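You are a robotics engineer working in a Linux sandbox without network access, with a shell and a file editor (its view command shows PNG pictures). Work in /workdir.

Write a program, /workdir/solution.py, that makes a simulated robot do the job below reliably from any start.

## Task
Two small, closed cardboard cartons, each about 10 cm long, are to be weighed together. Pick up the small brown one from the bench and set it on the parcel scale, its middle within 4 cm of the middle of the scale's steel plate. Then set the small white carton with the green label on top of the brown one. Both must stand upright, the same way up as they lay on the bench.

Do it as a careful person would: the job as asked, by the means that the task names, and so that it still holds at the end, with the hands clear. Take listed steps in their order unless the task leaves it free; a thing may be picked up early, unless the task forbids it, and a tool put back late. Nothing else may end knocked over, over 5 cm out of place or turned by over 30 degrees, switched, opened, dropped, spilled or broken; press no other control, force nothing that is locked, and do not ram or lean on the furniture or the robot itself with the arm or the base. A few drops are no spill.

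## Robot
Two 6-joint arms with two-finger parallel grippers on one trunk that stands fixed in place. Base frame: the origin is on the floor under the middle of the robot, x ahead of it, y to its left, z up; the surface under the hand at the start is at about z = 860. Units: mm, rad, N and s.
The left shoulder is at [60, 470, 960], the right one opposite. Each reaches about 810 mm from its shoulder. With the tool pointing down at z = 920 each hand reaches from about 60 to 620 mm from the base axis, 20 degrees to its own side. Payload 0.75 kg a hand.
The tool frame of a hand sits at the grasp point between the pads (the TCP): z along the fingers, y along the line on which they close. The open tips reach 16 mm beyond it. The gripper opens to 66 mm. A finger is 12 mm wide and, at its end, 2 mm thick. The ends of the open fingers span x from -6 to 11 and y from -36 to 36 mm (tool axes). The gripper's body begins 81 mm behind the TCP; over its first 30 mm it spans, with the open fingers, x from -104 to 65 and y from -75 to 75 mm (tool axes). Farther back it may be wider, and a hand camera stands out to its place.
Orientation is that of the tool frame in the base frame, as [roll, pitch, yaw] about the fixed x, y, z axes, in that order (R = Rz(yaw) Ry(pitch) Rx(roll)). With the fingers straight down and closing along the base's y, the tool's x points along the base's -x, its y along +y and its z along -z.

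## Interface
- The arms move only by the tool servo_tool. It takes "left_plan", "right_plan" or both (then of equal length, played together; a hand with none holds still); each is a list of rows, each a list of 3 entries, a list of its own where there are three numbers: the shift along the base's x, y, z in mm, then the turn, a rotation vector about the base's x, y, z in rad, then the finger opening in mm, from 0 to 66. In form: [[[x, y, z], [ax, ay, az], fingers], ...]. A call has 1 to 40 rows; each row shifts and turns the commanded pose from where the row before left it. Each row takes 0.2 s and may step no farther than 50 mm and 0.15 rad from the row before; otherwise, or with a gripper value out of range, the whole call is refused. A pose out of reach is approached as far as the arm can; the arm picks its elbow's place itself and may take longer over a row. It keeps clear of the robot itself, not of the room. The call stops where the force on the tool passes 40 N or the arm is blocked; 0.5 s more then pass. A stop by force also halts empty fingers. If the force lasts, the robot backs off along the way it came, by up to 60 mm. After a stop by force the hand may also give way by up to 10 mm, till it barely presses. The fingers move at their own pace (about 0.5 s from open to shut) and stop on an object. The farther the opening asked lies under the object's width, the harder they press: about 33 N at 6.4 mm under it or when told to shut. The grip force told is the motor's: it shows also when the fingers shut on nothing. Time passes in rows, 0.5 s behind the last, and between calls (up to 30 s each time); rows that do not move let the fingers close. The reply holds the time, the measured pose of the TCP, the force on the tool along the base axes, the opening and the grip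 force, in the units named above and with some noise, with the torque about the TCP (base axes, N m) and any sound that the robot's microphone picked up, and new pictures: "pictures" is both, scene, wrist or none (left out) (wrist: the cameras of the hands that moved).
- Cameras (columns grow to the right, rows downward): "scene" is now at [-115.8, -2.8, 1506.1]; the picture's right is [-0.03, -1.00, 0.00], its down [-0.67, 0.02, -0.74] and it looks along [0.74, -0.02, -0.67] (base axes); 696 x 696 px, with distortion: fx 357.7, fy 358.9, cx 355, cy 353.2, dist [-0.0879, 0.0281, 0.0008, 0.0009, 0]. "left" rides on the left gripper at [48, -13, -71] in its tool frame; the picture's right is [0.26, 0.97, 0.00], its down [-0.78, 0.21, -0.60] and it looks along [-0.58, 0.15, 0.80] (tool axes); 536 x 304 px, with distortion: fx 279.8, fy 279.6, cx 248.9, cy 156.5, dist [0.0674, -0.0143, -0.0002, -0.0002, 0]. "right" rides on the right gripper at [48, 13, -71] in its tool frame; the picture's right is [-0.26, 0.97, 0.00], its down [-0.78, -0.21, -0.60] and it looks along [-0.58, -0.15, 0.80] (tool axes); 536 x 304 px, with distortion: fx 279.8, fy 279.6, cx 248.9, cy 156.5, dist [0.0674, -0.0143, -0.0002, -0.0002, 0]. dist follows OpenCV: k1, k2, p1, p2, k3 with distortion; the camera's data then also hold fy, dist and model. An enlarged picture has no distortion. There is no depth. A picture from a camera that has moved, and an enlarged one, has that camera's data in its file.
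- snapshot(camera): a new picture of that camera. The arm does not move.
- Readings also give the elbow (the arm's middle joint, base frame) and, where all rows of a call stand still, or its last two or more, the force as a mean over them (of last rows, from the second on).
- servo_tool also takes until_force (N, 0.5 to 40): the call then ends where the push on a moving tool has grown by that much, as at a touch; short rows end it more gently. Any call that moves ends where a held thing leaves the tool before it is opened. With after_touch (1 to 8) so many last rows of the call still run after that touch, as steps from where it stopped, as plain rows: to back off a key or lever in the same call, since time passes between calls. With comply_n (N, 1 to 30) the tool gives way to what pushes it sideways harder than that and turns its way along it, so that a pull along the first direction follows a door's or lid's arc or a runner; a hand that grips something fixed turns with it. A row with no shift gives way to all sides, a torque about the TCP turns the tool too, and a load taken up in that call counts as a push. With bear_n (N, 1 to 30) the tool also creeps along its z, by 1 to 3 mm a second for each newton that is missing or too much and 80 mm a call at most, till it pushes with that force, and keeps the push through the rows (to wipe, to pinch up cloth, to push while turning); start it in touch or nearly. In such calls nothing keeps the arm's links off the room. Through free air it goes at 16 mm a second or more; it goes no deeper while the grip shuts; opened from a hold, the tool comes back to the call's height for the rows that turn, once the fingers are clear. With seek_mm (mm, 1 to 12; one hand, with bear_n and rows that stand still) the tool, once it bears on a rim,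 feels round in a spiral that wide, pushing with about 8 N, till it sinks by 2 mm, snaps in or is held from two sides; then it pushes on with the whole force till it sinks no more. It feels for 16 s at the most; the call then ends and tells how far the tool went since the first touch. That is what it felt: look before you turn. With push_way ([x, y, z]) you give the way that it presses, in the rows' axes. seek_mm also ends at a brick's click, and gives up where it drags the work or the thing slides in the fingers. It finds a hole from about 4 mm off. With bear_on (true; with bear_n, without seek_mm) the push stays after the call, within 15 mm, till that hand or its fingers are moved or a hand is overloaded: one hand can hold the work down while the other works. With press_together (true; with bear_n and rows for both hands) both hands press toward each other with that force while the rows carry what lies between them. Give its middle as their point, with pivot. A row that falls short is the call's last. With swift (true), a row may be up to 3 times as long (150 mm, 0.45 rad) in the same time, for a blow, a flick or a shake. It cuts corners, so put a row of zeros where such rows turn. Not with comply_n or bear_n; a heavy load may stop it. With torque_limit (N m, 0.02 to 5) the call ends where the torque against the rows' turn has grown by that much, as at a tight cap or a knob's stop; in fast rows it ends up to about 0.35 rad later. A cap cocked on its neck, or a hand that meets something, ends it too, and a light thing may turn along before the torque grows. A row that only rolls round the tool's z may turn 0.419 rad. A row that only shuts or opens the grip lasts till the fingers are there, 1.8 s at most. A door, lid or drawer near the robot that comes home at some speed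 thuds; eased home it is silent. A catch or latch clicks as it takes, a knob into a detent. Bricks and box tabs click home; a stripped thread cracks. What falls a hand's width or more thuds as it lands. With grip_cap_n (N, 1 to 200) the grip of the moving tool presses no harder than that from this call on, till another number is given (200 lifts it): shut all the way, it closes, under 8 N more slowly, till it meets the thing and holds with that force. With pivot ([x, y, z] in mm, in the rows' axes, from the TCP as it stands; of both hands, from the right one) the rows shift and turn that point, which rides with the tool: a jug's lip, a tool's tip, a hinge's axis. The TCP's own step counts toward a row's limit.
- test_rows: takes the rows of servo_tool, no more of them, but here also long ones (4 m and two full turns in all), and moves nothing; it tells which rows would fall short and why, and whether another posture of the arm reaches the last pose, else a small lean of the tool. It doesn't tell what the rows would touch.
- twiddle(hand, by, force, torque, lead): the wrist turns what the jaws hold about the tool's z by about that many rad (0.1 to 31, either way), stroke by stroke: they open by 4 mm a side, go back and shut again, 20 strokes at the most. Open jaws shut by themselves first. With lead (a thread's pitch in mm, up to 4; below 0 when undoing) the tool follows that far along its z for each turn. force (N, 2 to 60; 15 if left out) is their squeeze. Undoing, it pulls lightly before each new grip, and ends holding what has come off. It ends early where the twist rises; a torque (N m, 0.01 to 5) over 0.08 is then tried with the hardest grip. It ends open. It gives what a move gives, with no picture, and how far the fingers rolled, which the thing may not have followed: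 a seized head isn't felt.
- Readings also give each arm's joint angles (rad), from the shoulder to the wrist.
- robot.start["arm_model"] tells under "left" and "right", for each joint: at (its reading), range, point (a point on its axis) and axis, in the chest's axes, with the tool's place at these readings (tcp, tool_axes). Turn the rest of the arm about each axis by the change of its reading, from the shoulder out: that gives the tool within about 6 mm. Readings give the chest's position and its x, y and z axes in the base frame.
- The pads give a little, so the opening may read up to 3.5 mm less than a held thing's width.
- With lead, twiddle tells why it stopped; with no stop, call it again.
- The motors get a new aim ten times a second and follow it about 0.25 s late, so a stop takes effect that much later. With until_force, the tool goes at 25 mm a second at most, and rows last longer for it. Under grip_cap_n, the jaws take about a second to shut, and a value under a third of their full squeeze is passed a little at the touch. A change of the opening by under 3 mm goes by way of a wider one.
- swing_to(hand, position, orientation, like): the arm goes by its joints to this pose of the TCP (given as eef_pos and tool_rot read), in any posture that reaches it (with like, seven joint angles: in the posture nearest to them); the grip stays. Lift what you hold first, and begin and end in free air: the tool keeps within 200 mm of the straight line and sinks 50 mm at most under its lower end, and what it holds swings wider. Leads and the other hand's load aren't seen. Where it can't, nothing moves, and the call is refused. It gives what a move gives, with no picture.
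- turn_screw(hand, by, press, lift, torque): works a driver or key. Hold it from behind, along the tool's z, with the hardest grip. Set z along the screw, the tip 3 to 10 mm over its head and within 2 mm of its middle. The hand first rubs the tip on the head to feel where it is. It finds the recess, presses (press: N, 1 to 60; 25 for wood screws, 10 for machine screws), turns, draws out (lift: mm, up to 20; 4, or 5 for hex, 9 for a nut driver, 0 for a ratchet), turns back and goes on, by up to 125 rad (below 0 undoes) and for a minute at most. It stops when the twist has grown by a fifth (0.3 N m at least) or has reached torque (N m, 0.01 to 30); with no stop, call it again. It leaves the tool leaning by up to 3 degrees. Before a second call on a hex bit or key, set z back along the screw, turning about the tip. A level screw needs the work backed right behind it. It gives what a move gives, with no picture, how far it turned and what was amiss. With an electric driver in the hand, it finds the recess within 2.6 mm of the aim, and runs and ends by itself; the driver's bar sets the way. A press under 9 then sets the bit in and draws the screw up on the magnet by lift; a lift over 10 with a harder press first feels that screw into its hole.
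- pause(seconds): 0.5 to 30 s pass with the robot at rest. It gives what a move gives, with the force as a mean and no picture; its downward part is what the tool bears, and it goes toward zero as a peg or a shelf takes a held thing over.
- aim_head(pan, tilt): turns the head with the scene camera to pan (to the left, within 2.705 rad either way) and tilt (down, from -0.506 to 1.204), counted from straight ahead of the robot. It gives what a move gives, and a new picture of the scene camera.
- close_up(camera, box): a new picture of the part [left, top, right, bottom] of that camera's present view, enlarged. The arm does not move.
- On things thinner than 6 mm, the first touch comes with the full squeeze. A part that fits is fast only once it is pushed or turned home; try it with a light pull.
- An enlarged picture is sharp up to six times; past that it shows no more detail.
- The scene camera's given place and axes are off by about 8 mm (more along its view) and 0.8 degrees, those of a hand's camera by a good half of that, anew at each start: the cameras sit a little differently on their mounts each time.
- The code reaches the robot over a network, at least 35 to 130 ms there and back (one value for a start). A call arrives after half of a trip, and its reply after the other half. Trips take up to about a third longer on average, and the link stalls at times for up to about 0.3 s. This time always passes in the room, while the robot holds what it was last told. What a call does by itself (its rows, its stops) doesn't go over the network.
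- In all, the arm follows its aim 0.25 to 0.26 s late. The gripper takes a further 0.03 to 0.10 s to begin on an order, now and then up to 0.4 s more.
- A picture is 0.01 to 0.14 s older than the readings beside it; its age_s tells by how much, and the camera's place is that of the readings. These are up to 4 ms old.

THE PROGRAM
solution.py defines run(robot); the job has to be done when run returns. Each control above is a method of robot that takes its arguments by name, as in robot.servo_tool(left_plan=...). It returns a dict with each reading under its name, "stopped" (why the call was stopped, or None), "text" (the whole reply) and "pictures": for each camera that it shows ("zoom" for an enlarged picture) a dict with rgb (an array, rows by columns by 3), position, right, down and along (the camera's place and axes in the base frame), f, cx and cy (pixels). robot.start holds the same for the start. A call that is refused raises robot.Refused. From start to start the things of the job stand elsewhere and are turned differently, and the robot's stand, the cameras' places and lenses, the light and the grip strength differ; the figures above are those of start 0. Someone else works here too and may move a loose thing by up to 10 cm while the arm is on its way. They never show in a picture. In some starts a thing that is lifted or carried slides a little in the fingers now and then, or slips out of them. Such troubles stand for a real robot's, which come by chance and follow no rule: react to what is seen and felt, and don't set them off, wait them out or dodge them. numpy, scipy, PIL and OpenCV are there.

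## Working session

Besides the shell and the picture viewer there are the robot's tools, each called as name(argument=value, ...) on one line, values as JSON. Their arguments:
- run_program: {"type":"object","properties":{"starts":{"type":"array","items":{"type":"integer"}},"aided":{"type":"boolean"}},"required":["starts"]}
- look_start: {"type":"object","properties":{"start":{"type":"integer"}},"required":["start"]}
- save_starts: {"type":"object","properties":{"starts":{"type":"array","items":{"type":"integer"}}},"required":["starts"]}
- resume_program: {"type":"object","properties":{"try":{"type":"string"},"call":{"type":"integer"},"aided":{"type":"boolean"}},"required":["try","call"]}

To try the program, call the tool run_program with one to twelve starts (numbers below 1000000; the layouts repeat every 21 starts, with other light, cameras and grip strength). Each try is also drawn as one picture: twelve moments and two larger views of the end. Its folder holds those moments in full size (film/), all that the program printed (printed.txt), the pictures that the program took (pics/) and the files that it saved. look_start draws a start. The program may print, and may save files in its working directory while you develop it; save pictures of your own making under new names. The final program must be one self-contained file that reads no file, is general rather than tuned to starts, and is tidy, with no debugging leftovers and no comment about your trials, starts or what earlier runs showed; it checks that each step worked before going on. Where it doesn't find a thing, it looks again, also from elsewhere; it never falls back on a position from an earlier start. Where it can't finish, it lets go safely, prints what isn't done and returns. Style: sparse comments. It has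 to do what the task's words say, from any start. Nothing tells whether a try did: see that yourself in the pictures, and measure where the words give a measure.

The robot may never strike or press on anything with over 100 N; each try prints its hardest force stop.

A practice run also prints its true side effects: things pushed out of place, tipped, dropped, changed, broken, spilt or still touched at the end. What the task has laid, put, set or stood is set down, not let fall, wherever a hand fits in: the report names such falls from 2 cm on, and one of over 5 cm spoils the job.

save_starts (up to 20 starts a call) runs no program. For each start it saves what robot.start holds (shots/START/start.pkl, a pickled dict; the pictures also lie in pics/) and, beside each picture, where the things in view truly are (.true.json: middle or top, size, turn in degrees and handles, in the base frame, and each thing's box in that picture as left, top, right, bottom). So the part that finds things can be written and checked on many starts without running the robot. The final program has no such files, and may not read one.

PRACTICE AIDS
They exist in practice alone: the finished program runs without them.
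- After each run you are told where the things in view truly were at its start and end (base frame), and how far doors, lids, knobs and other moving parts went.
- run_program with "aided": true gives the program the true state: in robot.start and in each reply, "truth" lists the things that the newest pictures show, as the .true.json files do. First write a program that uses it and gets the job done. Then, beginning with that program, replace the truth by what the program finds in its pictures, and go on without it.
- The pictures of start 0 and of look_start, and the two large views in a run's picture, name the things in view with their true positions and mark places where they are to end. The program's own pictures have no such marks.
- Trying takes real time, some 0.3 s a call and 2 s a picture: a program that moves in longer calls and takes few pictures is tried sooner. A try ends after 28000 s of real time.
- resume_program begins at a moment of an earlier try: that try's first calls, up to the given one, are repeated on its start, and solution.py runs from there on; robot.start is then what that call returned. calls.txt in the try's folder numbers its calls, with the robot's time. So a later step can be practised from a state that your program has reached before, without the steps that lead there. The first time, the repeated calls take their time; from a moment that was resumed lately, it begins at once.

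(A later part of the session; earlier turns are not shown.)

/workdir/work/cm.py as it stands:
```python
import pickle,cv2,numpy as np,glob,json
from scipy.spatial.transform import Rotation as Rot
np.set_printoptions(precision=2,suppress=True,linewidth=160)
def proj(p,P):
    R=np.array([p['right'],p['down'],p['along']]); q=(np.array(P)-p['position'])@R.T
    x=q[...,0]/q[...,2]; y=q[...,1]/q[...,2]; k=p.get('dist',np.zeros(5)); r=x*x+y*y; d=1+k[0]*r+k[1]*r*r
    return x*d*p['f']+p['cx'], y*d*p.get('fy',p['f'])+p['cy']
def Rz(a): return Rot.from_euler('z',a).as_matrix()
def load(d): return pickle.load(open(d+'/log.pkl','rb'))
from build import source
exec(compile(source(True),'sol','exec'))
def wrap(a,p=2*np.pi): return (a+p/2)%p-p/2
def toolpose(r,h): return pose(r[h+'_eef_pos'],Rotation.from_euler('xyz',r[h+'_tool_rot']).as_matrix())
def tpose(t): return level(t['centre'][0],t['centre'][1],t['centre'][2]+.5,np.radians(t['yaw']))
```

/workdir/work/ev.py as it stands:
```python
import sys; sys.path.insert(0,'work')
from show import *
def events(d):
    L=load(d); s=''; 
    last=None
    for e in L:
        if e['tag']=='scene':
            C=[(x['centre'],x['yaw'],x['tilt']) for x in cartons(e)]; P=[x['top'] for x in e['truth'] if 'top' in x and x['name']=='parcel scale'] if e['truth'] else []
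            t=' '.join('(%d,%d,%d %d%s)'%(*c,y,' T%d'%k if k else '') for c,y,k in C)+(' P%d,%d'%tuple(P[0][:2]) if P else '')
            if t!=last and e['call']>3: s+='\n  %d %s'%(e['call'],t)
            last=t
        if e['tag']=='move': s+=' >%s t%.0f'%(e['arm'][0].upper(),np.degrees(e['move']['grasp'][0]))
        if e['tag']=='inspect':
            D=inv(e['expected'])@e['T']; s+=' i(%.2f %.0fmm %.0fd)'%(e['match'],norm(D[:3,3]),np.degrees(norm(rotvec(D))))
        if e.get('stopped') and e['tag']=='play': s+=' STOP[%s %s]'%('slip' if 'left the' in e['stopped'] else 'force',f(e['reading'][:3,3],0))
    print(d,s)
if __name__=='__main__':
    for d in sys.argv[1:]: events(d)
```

run_program(starts=[7,10,4,12], aided=true)

```text
start 7: the program ran to its end; ended at 161 s after 114 calls; force stops 0; side effects: none; picture: runs/015_start7/film.png
truly, at the start (base frame, mm): spares carton middle [347.0, 74.0, 882.0], turned 161.0 degrees; parcel scale top [457.0, -196.0, 916.0], turned 83.0 degrees; spares carton middle [529.0, 177.0, 882.0], turned 153.0 degrees; parcel scale middle [489.0, -200.0, 888.0], turned 83.0 degrees; label drawer middle [379.0, -90.0, 723.0], slid to 0.0 (shut 0.0, open 360.0); tape measure middle [368.0, -450.0, 893.0], turned -90.0 degrees; tare key middle [635.0, -126.0, 900.0], slid to -0.0 (shut 0.0, open 2.0)
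truly, at the end (base frame, mm): spares carton middle [374.0, 136.0, 882.0], turned 153.0 degrees; parcel scale top [457.0, -196.0, 916.0], turned 83.0 degrees; spares carton middle [529.0, 177.0, 882.0], turned 153.0 degrees; tape measure middle [368.0, -450.0, 893.0], turned -90.0 degrees; label drawer middle [379.0, -90.0, 723.0], slid to 0.0 (shut 0.0, open 360.0); parcel scale middle [489.0, -200.0, 888.0], turned 83.0 degrees; front carton flap middle [714.0, 250.0, 1038.0], turned to 112.0 degrees (shut 0.0, open 112.0); tare key middle [635.0, -126.0, 900.0], slid to -0.0 (shut 0.0, open 2.0); tape drawer middle [379.0, -570.0, 723.0], slid to 0.0 (shut 0.0, open 360.0); packing slip middle [580.0, -510.0, 860.0]
truly, parts that move: label drawer slides from 0 (shut) to 360 (open) mm: 0 at the start, 0 to 0 on the way, 0 at the end; tare key slides from 0 (shut) to 2 (open) mm: -0 at the start, -0 to -0 on the way, -0 at the end; tape drawer slides from 0 (shut) to 360 (open) mm: 0 at the start, 0 to 0 on the way, 0 at the end; front carton flap turns from 0 (shut) to 112 (open) degrees: 112 at the start, 112 to 112 on the way, 112 at the end
SABOTAGE [('r', [-1.2, 0, 0], 0), None, 'quit']
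The left arm takes the brown carton to a free spot.
sabotage ('r', [-1.2, 0, 0], 0)
The left arm takes the brown carton to roll it over.
The left arm takes the brown carton to a free spot.
Not done: the brown carton isn't on the scale, nor the white one on top of it (quit).
cpu 33 calls 114

start 10: the program ran to its end; ended at 384 s after 250 calls; force stops 0; side effects: none; picture: runs/015_start10/film.png
truly, at the start (base frame, mm): spares carton middle [327.0, 252.0, 882.0], turned -5.0 degrees; parcel scale top [485.0, -161.0, 916.0], turned -170.0 degrees; spares carton middle [492.0, 127.0, 882.0], turned -19.0 degrees; tare key middle [368.0, -10.0, 900.0], slid to -0.0 (shut 0.0, open 2.0); parcel scale middle [479.0, -129.0, 888.0], turned -170.0 degrees; label drawer middle [429.0, 10.0, 723.0], slid to 0.0 (shut 0.0, open 360.0); tape measure middle [273.0, -350.0, 893.0], turned -90.0 degrees; front carton flap middle [764.0, 350.0, 1038.0], turned to 112.0 degrees (shut 0.0, open 112.0)
truly, at the end (base frame, mm): spares carton middle [355.0, 121.0, 882.0], turned -106.0 degrees; spares carton middle [492.0, 127.0, 882.0], turned -19.0 degrees; tare key middle [368.0, -10.0, 900.0], slid to -0.0 (shut 0.0, open 2.0); label drawer middle [429.0, 10.0, 723.0], slid to 0.0 (shut 0.0, open 360.0); parcel scale middle [479.0, -129.0, 888.0], turned -170.0 degrees
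truly, parts that move: tare key slides from 0 (shut) to 2 (open) mm: -0 at the start, -0 to -0 on the way, -0 at the end; label drawer slides from 0 (shut) to 360 (open) mm: 0 at the start, 0 to 0 on the way, 0 at the end; front carton flap turns from 0 (shut) to 112 (open) degrees: 112 at the start, 112 to 112 on the way, 112 at the end; tape drawer slides from 0 (shut) to 360 (open) mm: 0 at the start, 0 to 0 on the way, 0 at the end
SABOTAGE [('r', [1.2, 0, 0], 0), ('r', [1.0, 0, 0], 0), None, None, 'quit']
The left arm takes the brown carton to a free spot.
sabotage ('r', [1.2, 0, 0], 0)
The left arm takes the brown carton to a free spot.
sabotage ('r', [1.0, 0, 0], 0)
The right arm takes the brown carton to its goal.
The brown carton isn't where it was expected.
The left arm takes the brown carton to roll it over.
The left arm takes the brown carton to a free spot.
The right arm takes the brown carton to its goal.
The hand's camera lost the brown carton.
The right arm takes the brown carton to its goal.
Not done: the brown carton isn't on the scale, nor the white one on top of it (quit).
cpu 125 calls 250

start 4: the program ran to its end; ended at 224 s after 136 calls; force stops 0; side effects: none; picture: runs/015_start4/film.png
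truly, at the start (base frame, mm): spares carton middle [312.0, 224.0, 882.0], turned 140.0 degrees; parcel scale top [440.0, -188.0, 916.0], turned 88.0 degrees; spares carton middle [434.0, 115.0, 882.0], turned 115.0 degrees; parcel scale middle [472.0, -189.0, 888.0], turned 88.0 degrees; front carton flap middle [714.0, 300.0, 1038.0], turned to 112.0 degrees (shut 0.0, open 112.0); label drawer middle [379.0, -40.0, 723.0], slid to 0.0 (shut 0.0, open 360.0); tape measure middle [295.0, -400.0, 893.0], turned -90.0 degrees; tare key middle [611.0, -104.0, 900.0], slid to -0.0 (shut 0.0, open 2.0)
truly, at the end (base frame, mm): spares carton middle [453.0, -191.0, 938.0], turned 100.0 degrees; parcel scale top [440.0, -188.0, 916.0], turned 88.0 degrees; spares carton middle [437.0, 115.0, 882.0], turned 116.0 degrees; tape measure middle [295.0, -400.0, 893.0], turned -90.0 degrees; label drawer middle [379.0, -40.0, 723.0], slid to 0.0 (shut 0.0, open 360.0); parcel scale middle [472.0, -189.0, 888.0], turned 88.0 degrees; front carton flap middle [714.0, 300.0, 1038.0], turned to 112.0 degrees (shut 0.0, open 112.0); tape drawer middle [379.0, -520.0, 723.0], slid to 0.0 (shut 0.0, open 360.0); right carton flap middle [830.0, 149.0, 1031.0], turned to 112.0 degrees (shut 0.0, open 112.0); packing slip middle [580.0, -460.0, 860.0]; marker pen middle [540.0, -730.0, 869.0], turned -75.0 degrees; packing carton middle [830.0, 300.0, 925.0], turned -90.0 degrees
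truly, parts that move: front carton flap turns from 0 (shut) to 112 (open) degrees: 112 at the start, 112 to 112 on the way, 112 at the end; label drawer slides from 0 (shut) to 360 (open) mm: 0 at the start, 0 to 0 on the way, 0 at the end; tare key slides from 0 (shut) to 2 (open) mm: -0 at the start, -0 to -0 on the way, -0 at the end; tape drawer slides from 0 (shut) to 360 (open) mm: 0 at the start, 0 to 0 on the way, 0 at the end; right carton flap turns from 0 (shut) to 112 (open) degrees: 112 at the start, 112 to 112 on the way, 112 at the end
SABOTAGE [('edge', 8, 0.0), None, 'quit']
The left arm takes the brown carton to a free spot.
The brown carton isn't where it was expected.
The left arm takes the brown carton to a free spot.
sabotage ('edge', 8, 0.0)
The right arm takes the brown carton to its goal.
The left arm takes the white carton to a free spot.
Not done: the white carton doesn't stand on the brown one (quit).
cpu 95 calls 136

start 12: the program ran to its end; ended at 268 s after 147 calls; force stops 0; side effects: none; picture: runs/015_start12/film.png
truly, at the start (base frame, mm): spares carton middle [296.0, 57.0, 882.0], turned -27.0 degrees; parcel scale top [416.0, -171.0, 916.0], turned 83.0 degrees; spares carton middle [545.0, 189.0, 882.0], turned 124.0 degrees; parcel scale middle [448.0, -175.0, 888.0], turned 83.0 degrees; tape measure middle [306.0, -400.0, 893.0], turned -90.0 degrees; tare key middle [594.0, -102.0, 900.0], slid to -0.0 (shut 0.0, open 2.0); label drawer middle [429.0, -40.0, 723.0], slid to 0.0 (shut 0.0, open 360.0)
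truly, at the end (base frame, mm): spares carton middle [376.0, 111.0, 882.0], turned -1.0 degrees; parcel scale top [416.0, -171.0, 916.0], turned 83.0 degrees; spares carton middle [545.0, 189.0, 882.0], turned 124.0 degrees; tape measure middle [306.0, -400.0, 893.0], turned -90.0 degrees; label drawer middle [429.0, -40.0, 723.0], slid to 0.0 (shut 0.0, open 360.0); parcel scale middle [448.0, -175.0, 888.0], turned 83.0 degrees; tare key middle [594.0, -103.0, 900.0], slid to -0.0 (shut 0.0, open 2.0); tape drawer middle [429.0, -520.0, 723.0], slid to 0.0 (shut 0.0, open 360.0); front carton flap middle [764.0, 300.0, 1038.0], turned to 112.0 degrees (shut 0.0, open 112.0)
truly, parts that move: tare key slides from 0 (shut) to 2 (open) mm: -0 at the start, -0 to -0 on the way, -0 at the end; label drawer slides from 0 (shut) to 360 (open) mm: 0 at the start, 0 to 0 on the way, 0 at the end; tape drawer slides from 0 (shut) to 360 (open) mm: 0 at the start, 0 to 0 on the way, 0 at the end; front carton flap turns from 0 (shut) to 112 (open) degrees: 112 at the start, 112 to 112 on the way, 112 at the end
SABOTAGE [('edge', 8, 1.57), None, 'quit']
The right arm takes the brown carton to its goal.
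sabotage ('edge', 8, 1.57)
The left arm takes the brown carton to roll it over.
The left arm takes the brown carton to a free spot.
Not done: the brown carton isn't on the scale, nor the white one on top of it (quit).
cpu 115 calls 147
```

```bash
cd /workdir; python work/ev.py runs/015_start*; python work/show.py runs/015_start10 found,move,outline,behind,sight,miss,blocked,inspect | cut -c1-160 | sed -n '14,200p' | grep -v "white\|miss"; python work/show.py runs/015_start4 found,move,outline,behind,sight,blocked | cut -c1-160 | sed -n '12,40p'; python work/show.py runs/015_start12 found,move,outline,behind,sight,blocked | cut -c1-160 | sed -n '8,24p'
```

```text
runs/015_start10  >L t0 i(0.95 0mm 0d) i(0.92 1mm 1d) i(0.88 1mm 1d) i(0.90 1mm 1d)
  46 (404,329,882 -34) (492,127,882 -19) P485,-161 >L t0 i(0.94 1mm 0d) i(0.81 1mm 0d) i(0.88 0mm 0d) i(0.88 0mm 0d)
  91 (341,105,890 -63 T90) (492,127,882 -19) P485,-161 >R t40 >L t0
  160 (407,290,882 -69) (492,127,882 -19) P485,-161 >L t0 i(0.88 1mm 1d) i(0.86 1mm 1d) i(0.90 0mm 0d)
  199 (353,118,882 -105) (492,127,882 -19) P485,-161 >R t35 >R t25 i(0.70 0mm 0d)
runs/015_start12  >R t-5 i(0.92 0mm 1d) i(0.80 1mm 1d) i(0.73 1mm 1d) i(0.70 0mm 0d) i(0.85 2mm 1d) i(0.90 1mm 1d) i(0.95 1mm 1d) i(0.98 0mm 1d)
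  50 (398,4,890 175 T90) (545,189,882 124) P416,-171 >L t-35
  119 (376,112,882 -1) (545,189,882 124) P416,-171 >L t0 i(0.95 1mm 0d)
runs/015_start4  >L t0
  13 (370,235,882 138) (434,115,882 115) P440,-188 >L t0 i(0.97 1mm 1d) i(0.97 0mm 0d) i(0.98 0mm 0d) i(0.98 0mm 0d)
  48 (428,19,907 86 T34) (434,115,882 115) P440,-188 >R t0 i(0.97 1mm 1d) i(0.98 0mm 0d) i(0.95 0mm 0d)
  108 (453,-191,938 100) (434,116,882 116) P440,-188 >L t0 i(0.95 1mm 1d)
runs/015_start7  >L t0 i(0.98 0mm 0d) i(0.98 0mm 0d) i(0.96 0mm 0d) i(0.97 0mm 0d)
  46 (346,119,890 120 T90) (529,177,882 153) P457,-196 >L t0
  86 (372,139,882 153) (529,177,882 153) P457,-196 >L t0 i(0.98 0mm 1d)
28 inspect m0.92 d[-0.5 -0.3 0.5] rot[0.3 0.5 0.4] y0.1 [([334.0, 246.0, 923.0], -23.0, 21), ([492.0, 127.0, 882.0], -19.0, 0)]
30 inspect m0.88 d[-0.6 -0.7 0.8] rot[-1.0 0.4 0.0] y-0.6 [([355.0, 211.0, 926.0], -42.0, 44), ([492.0, 127.0, 882.0], -19.0, 0)]
32 inspect m0.90 d[-0.0 -0.4 0.4] rot[-1.3 -0.1 -0.2] y-1.0 [([362.0, 119.0, 925.0], -64.0, 70), ([492.0, 127.0, 882.0], -19.0, 0)]
50 behind [0.83 0.59 0.40 0.32] 0
50 found brown m1.00 [402 326 883] up[-0.01 0.02 1.00] err[-2 -3 0] raw[-3 -4 1] 2.4
51 behind [0.79 0.41 0.27 0.29] 0
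51 move left c13.8 t0 s0 d18 l0.0 from[402 326 883] to[350 120 882] -105
53 sight m1.00 d[1.2 2.1 2.1] rot[-0.7 0.2 -0.8] true[404 329 882]
55 sight m0.99 d[-0.4 -0.6 0.2] rot[-0.1 0.2 -0.0] true[404 329 882]
57 sight m0.99 d[-0.1 -0.1 -0.2] rot[-0.2 -0.1 0.0] true[404 329 882]
59 sight m0.98 d[0.1 -0.1 -0.2] rot[0.1 -0.0 0.0] true[404 329 882]
67 inspect m0.94 d[-0.4 -0.5 -0.3] rot[0.1 -0.2 -0.0] y-0.5 [([404.0, 329.0, 882.0], -34.0, 0), ([492.0, 127.0, 882.0], -19.0, 0)]
70 inspect m0.81 d[-0.7 -0.4 0.7] rot[-0.1 0.4 0.2] y-0.9 [([419.0, 249.0, 935.0], -46.0, 25), ([492.0, 127.0, 882.0], -19.0, 0)]
72 inspect m0.88 d[-0.2 -0.2 0.2] rot[-0.3 0.2 0.0] y-1.1 [([369.0, 182.0, 929.0], -60.0, 50), ([492.0, 127.0, 882.0], -19.0, 0)]
74 inspect m0.88 d[-0.0 -0.1 0.1] rot[-0.4 0.0 0.1] y-1.2 [([361.0, 118.0, 928.0], -64.0, 59), ([492.0, 127.0, 882.0], -19.0, 0)]
93 behind [0.47 0.41 0.79 0.69] 3
93 found brown m1.00 [369 114 892] up[0.09 0.20 0.98] err[28 9 2] raw[12 5 22] -3.0
94 behind [0.80 0.43 0.29 0.24] 0
94 move right c9.8 t40 s-10 d11 l0.0 from[369 114 892] to[496 -159 938] -95
96 sight m0.00 d[0.0 0.0 0.0] rot[-0.0 -0.0 0.0] true[341 105 890]
124 behind [0.40 0.39 0.77 0.54] 2
124 found brown m1.00 [345 106 890] up[0.05 1.00 -0.01] err[4 1 -0] raw[5 1 -3] -1.2
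125 behind [0.81 0.42 0.30 0.23] 0
125 move left c2.1 t0 s0 d18 l0.0 from[345 106 890] to[380 270 896] -75
127 sight m0.98 d[-6.1 -4.5 -2.4] rot[-1.1 -0.6 2.8] true[341 105 890]
129 sight m0.93 d[6.6 -7.8 -11.6] rot[-0.3 -0.3 0.7] true[341 105 890]
131 sight m0.97 d[0.4 -1.1 1.6] rot[0.0 -0.1 -0.5] true[341 105 890]
133 sight m0.97 d[-0.2 1.1 2.3] rot[-0.4 -0.3 0.5] true[341 105 890]
162 behind [0.87 0.60 0.54 0.30] 0
162 found brown m1.00 [405 288 882] up[0.02 0.08 1.00] err[-2 -2 0] raw[3 -0 -5] 0.2
163 behind [0.79 0.37 0.31 0.26] 0
163 move left c13.7 t0 s0 d18 l0.0 from[406 288 882] to[350 120 882] -105
165 sight m0.99 d[-1.5 3.9 1.6] rot[1.8 1.7 -1.9] true[407 290 882]
167 sight m0.98 d[-0.6 -0.1 0.0] rot[0.3 0.4 0.0] true[407 290 882]
169 sight m0.97 d[-0.8 0.1 -0.1] rot[-0.1 0.3 -0.0] true[407 290 882]
171 sight m0.95 d[0.2 0.1 0.2] rot[-0.1 0.2 0.0] true[407 290 882]
179 inspect m0.88 d[-0.8 -1.2 -0.3] rot[-0.4 -0.3 -0.0] y-1.2 [([407.0, 290.0, 883.0], -69.0, 0), ([492.0, 127.0, 882.0], -19.0, 0)]
182 inspect m0.86 d[-0.4 -0.4 0.4] rot[-0.6 0.4 -0.2] y-1.6 [([377.0, 176.0, 907.0], -93.0, 0), ([492.0, 127.0, 882.0], -19.0, 0)]
184 inspect m0.90 d[0.2 0.2 -0.2] rot[0.2 -0.0 0.1] y-1.4 [([353.0, 118.0, 907.0], -105.0, 1), ([492.0, 127.0, 882.0], -19.0, 0)]
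201 behind [0.77 0.48 0.48 0.47] 0
201 found brown m1.00 [355 117 882] up[0.01 0.05 1.00] err[2 -1 0] raw[2 -1 -1] -0.0
202 behind [0.80 0.49 0.32 0.23] 0
202 move right c4.2 t35 s10 d18 l0.0 from[354 117 882] to[490 -161 938] -111
204 sight m0.93 d[1.3 -2.0 -3.5] rot[0.1 0.0 -2.6] true[353 118 882]
206 sight m0.94 d[0.2 -1.0 1.5] rot[0.0 0.0 -0.4] true[353 118 882]
208 sight m0.93 d[0.4 0.4 -0.1] rot[0.1 -0.0 0.0] true[353 118 882]
210 sight m0.81 d[2.6 2.5 -1.6] rot[1.2 -0.3 0.2] true[353 118 882]
213 sight m0.76 d[2.5 4.6 -2.6] rot[2.5 1.6 1.2] true[353 118 882]
222 behind [0.77 0.49 0.46 0.49] 0
222 found brown m1.00 [354 117 882] up[0.01 0.05 1.00] err[1 -1 0] raw[2 -1 -2] -0.0
223 behind [0.80 0.47 0.27 0.23] 0
223 move right c4.4 t25 s-20 d18 l0.0 from[354 117 882] to[490 -161 938] -171
225 sight m0.95 d[-1.4 -3.0 -4.6] rot[-1.4 -0.3 -0.1] true[353 118 882]
227 sight m0.94 d[0.8 0.1 0.7] rot[0.2 -0.0 -0.1] true[353 118 882]
229 sight m0.92 d[0.5 0.2 0.1] rot[-0.1 0.1 0.0] true[353 118 882]
232 sight m0.89 d[1.3 1.0 -0.5] rot[0.4 -0.5 0.1] true[353 118 882]
240 inspect m0.70 d[0.0 0.0 0.0] rot[0.0 -0.0 0.0] y-0.0 [([353.0, 119.0, 883.0], -105.0, 0), ([492.0, 127.0, 882.0], -19.0, 0)]
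18 sight m0.99 d[-12.2 7.9 1.2] rot[-0.3 -0.1 2.3] true[370 235 882]
20 sight m0.99 d[0.2 0.2 0.3] rot[0.4 -0.1 0.3] true[370 235 882]
22 sight m0.99 d[0.1 0.1 0.2] rot[0.2 -0.1 0.1] true[370 235 882]
24 sight m0.99 d[0.1 0.1 -0.1] rot[0.1 -0.2 0.1] true[370 235 882]
68 behind [0.77 0.52 0.36 0.39] 0
68 found brown m1.00 [432 18 908] up[0.58 0.03 0.81] err[4 -1 1] raw[15 -0 -10] 3.6
69 behind [0.71 0.46 0.40 0.32] 0
69 found white m1.00 [438 116 882] up[-0.01 -0.03 1.00] err[4 1 0] raw[-2 -0 6] 1.2
69 move right c0.4 t0 s0 d18 l0.0 from[432 18 908] to[453 -192 938] 103
71 sight m0.99 d[-7.6 -1.4 -9.7] rot[-4.7 1.1 -6.7] true[428 19 908]
73 sight m0.99 d[1.1 -0.5 1.1] rot[0.6 -0.2 -0.2] true[428 19 908]
75 sight m0.99 d[0.5 -0.2 0.1] rot[0.1 0.0 0.0] true[428 19 908]
77 sight m0.99 d[0.3 -0.2 -0.2] rot[0.0 -0.3 -0.2] true[428 19 908]
110 behind [0.81 0.49 0.38 0.37] 0
110 found brown m1.00 [462 -196 938] up[-0.02 0.00 1.00] err[9 -5 0] raw[-4 -1 12] -0.0
111 behind [0.71 0.54 0.47 0.38] 0
111 found white m1.00 [438 116 882] up[-0.01 -0.03 1.00] err[4 0 0] raw[-2 -1 6] -0.2
111 move left c5.0 t0 s0 d18 l0.0 from[435 118 882] to[320 60 882] 90
113 sight m0.99 d[-4.4 1.8 3.7] rot[2.1 0.6 -1.4] true[434 116 882]
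115 sight m0.98 d[0.4 0.7 -0.5] rot[0.6 -0.0 0.1] true[434 116 882]
117 sight m0.98 d[0.0 0.1 -0.5] rot[-0.1 -0.1 0.2] true[434 116 882]
119 sight m0.97 d[0.1 0.1 -0.0] rot[-0.4 -0.2 0.0] true[434 116 882]
15 sight m0.94 d[-0.2 0.1 -0.5] rot[-0.1 -0.4 -0.0] true[296 57 882]
17 sight m0.94 d[0.4 -0.2 -0.2] rot[-0.1 -0.4 -0.0] true[296 57 882]
79 outline brown m0.96 [395 6 891] up[0.00 1.00 0.00] err[-3 2 0] raw[-3 2 0] 2.3
80 found brown m1.00 [395 6 890] up[0.00 1.00 0.00] err[-3 2 -0] raw[-3 2 0] 2.3
81 behind [0.81 0.37 0.41 0.30] 0
81 found white m1.00 [541 193 882] up[-0.01 -0.02 1.00] err[-4 4 0] raw[-6 3 2] 0.5
81 move left c40.7 t-35 s0 d-3 l0.2 from[395 6 890] to[380 90 896] 0
84 sight m0.97 d[4.9 7.5 -8.1] rot[-0.1 0.5 -1.3] true[398 4 890]
86 sight m0.93 d[1.6 -1.6 1.6] rot[0.3 -0.0 0.4] true[398 4 890]
88 sight m0.90 d[-0.1 -0.0 0.9] rot[-0.1 0.2 -0.2] true[398 4 890]
90 sight m0.88 d[-0.7 -3.7 1.2] rot[0.2 0.2 -0.4] true[398 4 890]
92 sight m0.90 d[-0.1 -0.1 0.0] rot[0.3 -0.0 -0.3] true[398 4 890]
121 behind [0.84 0.41 0.32 0.54] 0
121 found brown m1.00 [374 117 882] up[-0.01 -0.02 1.00] err[-2 5 0] raw[-12 2 12] 1.0
122 behind [0.81 0.38 0.40 0.24] 0
122 found white m1.00 [542 198 882] up[-0.01 -0.02 1.00] err[-3 9 0] raw[-4 8 1] 0.9
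122 move left c8.3 t0 s0 d18 l0.0 from[374 116 882] to[350 60 882] -90
```

```bash
cd /workdir && wc -l src/* && cat work/build.py && cat src/00_head.py src/01_print.py src/02_geom.py src/02b_box.py
```

```text
   29 src/00_head.py
   34 src/01_print.py
  111 src/02_geom.py
  126 src/02b_box.py
  182 src/03_lid.py
   83 src/04_handcam.py
   59 src/05_plate.py
  133 src/06_head.py
  321 src/07_arm.py
  122 src/08_plan.py
  338 src/09_main.py
 1538 total
import glob,sys,pickle
def source(dev=False):
    s=''.join(open(f).read() for f in sorted(glob.glob('/workdir/src/*.py')))
    if not dev: s=''.join(l for l in s.splitlines(True) if not l.rstrip().endswith('#DEV'))
    else: s+=open('/workdir/work/devtail.py').read()
    return s
if __name__=='__main__':
    s=source(len(sys.argv)>1)
    if len(sys.argv)>2:
        plans={}
        for k,v in eval(sys.argv[2]).items():
            d=pickle.load(open('/workdir/shots/%d/start.pkl'%k,'rb'))
            plans[tuple(float(x) for x in list(d['left_eef_pos'])+list(d['right_eef_pos']))]=v
        s+='\nPLANS = %r\n'%plans+open('/workdir/work/sabotage.py').read()
        assert len(plans)==len(eval(sys.argv[2]))
    open('/workdir/solution.py','w').write(s)
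"""Stacks the brown and the white carton on the parcel scale.

The head camera finds the scale and the cartons; a hand camera steers each grasp. Where no single arm
reaches both a carton and its goal, one arm sets it on the bench for the other. The bench is surveyed after
every move, so a carton that was moved, slipped out or fell over is found and taken up again.
Units are mm and rad; poses are 4x4 matrices.
"""
from collections import namedtuple
from contextlib import suppress
from copy import copy
from itertools import islice, product

import cv2
import numpy as np
from scipy.ndimage import distance_transform_edt
from scipy.optimize import least_squares
from scipy.spatial.transform import Rotation

CARTON = np.array([100.0, 60.0, 45.0])
BENCH_Z = 860.0
PLATE = np.array([290.0, 270.0])
PLATE_Z = BENCH_Z + 56
PLATE_RIM = 10.0
PANEL = np.array([290.0, 65.0, 45.0])
SIDE = {"left": 1, "right": -1}
OPEN = 66.0
FINGERTIP = 16.0
CLEARANCE = 32.0

# The print on each lid's label, one character per square millimetre.
SHADES = " .:-=+*#%@"
BROWN_PRINT = """
..                                                                 .........
..                                                                    .. ...
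..  :-.  .-. -----.     :----:.-::-----------=::-..--. .-: .:-=-.. .:-=-:. .
   .%@=  :@+.%@%%%%-   .#@%%%*:%*=%%@@%%%%%@%%++%-=@%: =%=.=%%%%*:.-#%%%#-.
   =%#*  :@+.%*..-%*   .##....:@*..:%*....+@=..+@-=@@+.=%=-%#-:+%+.*@=:=*-.
  .#*=%: :@+.%*. :%*   .##. . :@*  :%*    +@-  +@-=@#%-=%=*@-  .-:.+@*-::. .
  :@=.%= :@+.%%##%#:   .#@###+:@*  :%*    +@-  +@-=%=#*=%=*%:.-+*=.:*%@%*-.
 .+@#*%#.:@+.%#=*@=    .#%===-:@*  .%*    +@-  +@-=%-+%*%=*%-.=#%#:..:=*@*.
 .%%++*%::@+.%* .##.   .##    :@*  .%*    +@-  +%-=%::#@@-=@*:.:##-++:.-%#.
 -@=  .%+:@+.%*  -@+   .##    :%*  :%*    +@-  +%-=%: =@@-.*%##%%+:+%%#%%=.
 -+.   ==.+:.+-   ==    ==    .+-  .+-    -+.  -+::+. .++: .-++=-. .-+*+-.
                                                                     ...


"""
WHITE_PRINT = """
         .
      :=+*+=.   :-------:.:=-.   :-:  .:=++=:     .-++=-.   .--===--:.
     :*%%%%%#- .#@@@@@@@+:*@@+.  =%*..+%@@@@%+   -#@@@@@*:  -%@@@@@%*-.
    .+%#+-=#%*..#@*=====-.*@@%-  =@*.:%@+--*@%: :#@#=-=%@#. -%%#++*#%*-.
    .+%*: .:=- .#%=      .*@@@*. =@*.-%%:  .==. +@#:   :%@= -%*-..:+#*-.
    .+%%+-..   .#%=      .*@#%%-.=@*.-%@*-.    .#@+     *@* -@*-..:+%*-.
     -*%%%#*-. .#@#*****:.*@++@#:=@*..+@@@%*=. :%@=     +@#.=@%*++*%%*:
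      :=*#%%%+ .#@%%%%%#-.*@+-#%=+@*. .-*#%@@#::%@-     =@#.=@@@@@@%*:.
        .:-*%%:.#%+..... .*%+.=%#*@*.    .:+%@+.#@=     +@#.-@%*+*%#=.
    .-=:   -#%-.#%=      .*%+..*@%@*.:=-   .*@*.*@#.   .#@+ -@%-.-*%*-.
    :*%*-::+%%:.#%+::::::.*%+  -%@@*.+@%-..-#@+ -%@+:.:*@%: -@%-..=##+:
    .=#%%#%%%*..#%%%%%%%#-*%+  .*@@*.:#@@%%%@#:  =%@%%%@%-  -@%:..:*%#=.
     .-+###*=:  =*******+:=+-   :++=  :+##%#+:    :+###+:   :*+.  .-++-.
       .....                             ...         .
"""


class Failure(Exception):
    pass


def pose(position=(0, 0, 0), rotation=np.eye(3)):
    T = np.eye(4)
    T[:3, :3], T[:3, 3] = rotation, position
    return T


def turn(vector):
    return Rotation.from_rotvec(vector).as_matrix()


def rotvec(R):
    return Rotation.from_matrix(R[:3, :3]).as_rotvec()


def level(x, y, z, yaw):
    return pose((x, y, z), turn([0, 0, yaw]))


def yaw_of(T):
    return np.arctan2(T[1, 0], T[0, 0])


def lean_of(T):
    return np.arccos(np.clip(T[2, 2], -1, 1))


def apply(T, points):
    return np.asarray(points, float) @ T[:3, :3].T + T[:3, 3]


def placed(poses, points):
    """The points as each of many poses carries them."""
    return points @ np.swapaxes(poses[..., :3, :3], -1, -2) + poses[..., None, :3, 3]


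def shifted(T, shift):
    T = T.copy()
    T[..., :3, 3] += shift
    return T


def unit(vector):
    return vector / norm(vector)


def over(value, limit, scale):
    """A cost that grows as the value passes the limit."""
    return (np.maximum(value - limit, 0) / scale) ** 2


def grid(xs, ys, z=0.0):
    X, Y = np.meshgrid(xs, ys)
    return np.stack([X, Y, np.full_like(X, z, dtype=float)], -1)


def blur(image, sigma):
    return cv2.GaussianBlur(image.astype(np.float32), (0, 0), sigma, borderType=cv2.BORDER_CONSTANT)


inv = np.linalg.inv
norm = np.linalg.norm
UP = np.array([0.0, 0.0, 1.0])
HALF_TURN = level(0, 0, 0, np.pi)
YAWS = np.arange(24) * np.pi / 12


class View:
    """A picture with its camera; `hidden` marks pixels that are not to be used."""

    def __init__(self, picture, T=None):
        self.rgb = np.asarray(picture["rgb"], np.float32)
        axes = np.array([picture["right"], picture["down"], picture["along"]]).T
        self.T = pose(picture["position"], turn(rotvec(axes))) if T is None else T
        self.f = np.array([picture["f"], picture.get("fy", picture["f"])])
        self.centre = np.array([picture["cx"], picture["cy"]])
        self.dist = picture.get("dist", np.zeros(5))
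        self.hidden = np.zeros(self.rgb.shape[:2], np.uint8)

    def pixels(self, points):
        q = apply(inv(self.T), points)
        x, y = np.moveaxis(np.clip(q[..., :2] / np.maximum(q[..., 2:], 1e-3), -1.6, 1.6), -1, 0)
        k1, k2, p1, p2, k3 = self.dist
        r = x * x + y * y
        radial = 1 + r * (k1 + r * (k2 + r * k3))
        return self.centre + self.f * np.stack([x * radial + 2 * p1 * x * y + p2 * (r + 2 * x * x),
                                                y * radial + 2 * p2 * x * y + p1 * (r + 2 * y * y)], -1)

    def silhouette(self, points):
        hull = cv2.convexHull(self.pixels(points).round().astype(np.int32))
        return cv2.fillConvexPoly(np.zeros_like(self.hidden), hull, 1)

    def sample(self, points):
        """Colours at a 2-D array of points, and where they are in view."""
        uv = self.pixels(points).astype(np.float32)
        colours = cv2.remap(self.rgb, uv, None, cv2.INTER_LINEAR, borderMode=cv2.BORDER_REPLICATE)
        return colours, cv2.remap(1 - self.hidden, uv, None, cv2.INTER_NEAREST).astype(np.float32)

    def flatten(self, T, xs, ys, fine=2):
        """The plane z = 0 of T as a picture, averaged over the cells around xs, ys."""
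        step = xs[1] - xs[0]
        sub = ((np.arange(fine) + 0.5) / fine - 0.5) * step
        colours, seen = self.sample(apply(T, grid((xs[:, None] + sub).ravel(), (ys[:, None] + sub).ravel())))
        size = (len(xs), len(ys))
        return (cv2.resize(colours, size, interpolation=cv2.INTER_AREA),
                (cv2.resize(seen, size, interpolation=cv2.INTER_AREA) > 0.99).astype(np.float32))


class Block:
    """A box, given by the pose of its top and its size."""

    def __init__(self, top, size):
        self.half = np.asarray(size) / 2
        self.T = top @ pose((0, 0, -self.half[2]))
        self.corners = apply(self.T, self.half * np.array(list(product((-1, 1), repeat=3))))
        self.top = self.corners[:, 2].max()

    def distance(self, points, axes=3):
        q = (abs(apply(inv(self.T), points)) - self.half)[..., :axes]
        return norm(q.clip(0), axis=-1) + q.max(-1).clip(None, 0)


# A carton's pose is that of its middle: x along it, z through the lid, the lid's label towards +y.
# A face's frame has x along its longer side and z outwards; the lid comes first.
FACES = np.array([pose(sign * z * CARTON / 2, np.array([x, np.cross(sign * z, x), sign * z]).T)
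                  for x, z in np.eye(3)[[[0, 2], [0, 1], [1, 0]]] for sign in (1, -1)])
ASKEW = 0.17


def top_face(T):
    return FACES[((T @ FACES)[:, 2, 2] + 0.25 * np.eye(6)[0]).argmax()]


def size_from(face):
    return CARTON @ abs(face[:3, :3])


def carton_block(T):
    return Block(T @ top_face(T), size_from(top_face(T)))


def half_height(T):
    return abs(T[2, :3]) @ CARTON / 2


def lid_up(T):
    return top_face(T)[2, 2] == 1


def askew(T):
    return lean_of(T @ top_face(T)) > ASKEW


def upright(T):
    return lean_of(T) < ASKEW


def levelled(T):
    face = top_face(T)
    return pose(T[:3, 3], turn([0, 0, yaw_of(T @ face)]) @ face[:3, :3].T)


def settled(T):
    return T if askew(T) else levelled(T)


def box_edges(count):
    """Points on the twelve edges of a carton, the direction of their edge, and the normals of its two faces."""
    axes = np.eye(3)
    rows = [((s * axes[k] + a * axes[k - 1] + b * axes[k - 2]) * CARTON / 2, axes[k], a * axes[k - 1], b * axes[k - 2])
            for k in range(3) for a, b in product((-1, 1), (-1, 1)) for s in np.linspace(-0.75, 0.75, count)]
    return np.array(rows).transpose(1, 0, 2)


class Outline:
    """Finds a carton near a point by its edges, however it lies. This can't tell opposite faces apart."""

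    COARSE, FINE = box_edges(3), box_edges(10)

    def __init__(self, view, point):
        self.view = view
        self.scale = view.f[0] / norm(point - view.T[:3, 3])
        self.log = np.log(view.rgb + 25)

    def project(self, poses, edges):
        """The edges' points in the picture, one millimetre across them, and whether they can be seen."""
        points, runs, *normals = edges
        uv = self.view.pixels(placed(poses, points))
        run = self.view.pixels(placed(poses, points + runs)) - uv
        ray = (inv(poses) @ self.view.T)[..., None, :3, 3] - points
        facing = np.maximum(*[(ray * normal).sum(-1) for normal in normals]) > 0.05 * norm(ray, axis=-1)
        seen = cv2.remap(1 - self.view.hidden, uv.astype(np.float32), None, cv2.INTER_NEAREST) > 0
        return uv, run[..., ::-1] * [-1, 1] * self.scale / (norm(run, axis=-1, keepdims=True) + 1e-9), facing & seen

    @staticmethod
    def step(image, uv, across):
        a, b = [cv2.remap(image, (uv + d).astype(np.float32), None, cv2.INTER_LINEAR, borderMode=cv2.BORDER_REPLICATE)
                for d in (across, -across)]
        return norm(a - b, axis=-1)

    def scores(self, poses, width):
        image, scores = cv2.GaussianBlur(self.log, (0, 0), 0.6 * width * self.scale), []
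        for first in range(0, len(poses), 8000):
            uv, across, seen = self.project(poses[first:first + 8000], self.COARSE)
            scores.append((np.tanh(self.step(image, uv, width * across) / 0.12) * seen).sum(1) / (seen.sum(1) + 2))
        return np.concatenate(scores)

    def fit(self, T, lean_sd):
        """Draws the edges onto those in the picture. Returns the pose and the share of them that was found."""
        image, off = cv2.GaussianBlur(self.log, (0, 0), 0.4 * self.scale), np.zeros(6)
        prior = 1 / np.array([20, 20, 20, lean_sd, lean_sd, 0.3]) ** 2

        def moved(e):
            return pose(T[:3, 3] + e[:3], turn(e[3:]) @ T[:3, :3])

        for span in (8, 6, 4, 3, 2.5, 2.5):
            uv, across, seen = self.project(np.array([moved(off + d) for d in np.eye(7, 6, -1) * 1e-3]), self.FINE)
            J = ((uv[1:] - uv[0]) * across[0]).sum(-1).T / self.scale ** 2 / 1e-3
            s = np.arange(-span, span + 0.1, 0.25)
            step = self.step(image, uv[0, :, None] + s[:, None] * across[0, :, None], across[0, :, None])
            share = (step - 0.6 * step.max(1, keepdims=True)).clip(0) * (abs(s - s[step.argmax(1), None]) < 2) + 1e-9
            miss, found = share @ s / share.sum(1), seen[0] & (step.max(1) > 0.06)
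            weight = found / (1 + (2 * miss / span) ** 2) ** 2 / 4
            off += np.linalg.solve(J.T @ (J * weight[:, None]) + np.diag(prior), J.T @ (weight * miss) - prior * off)
        return moved(off), (found & (abs(miss) < 1.7)).sum() / max(seen[0].sum(), 30)

    def search(self, poses, reach, lean_sd):
        """The best fit that starts from one of the poses, shifted along the bench."""
        shifts = grid(*[np.arange(-reach, reach + 1, 5)] * 2).reshape(-1, 3)
        poses = np.concatenate([shifted(np.tile(T, (len(shifts), 1, 1)), shifts) for T in poses])
        best = poses[np.argsort(-self.scores(poses, 3))[:25]]
        return max((self.fit(T, lean_sd) for T in best), key=lambda item: item[1])
```

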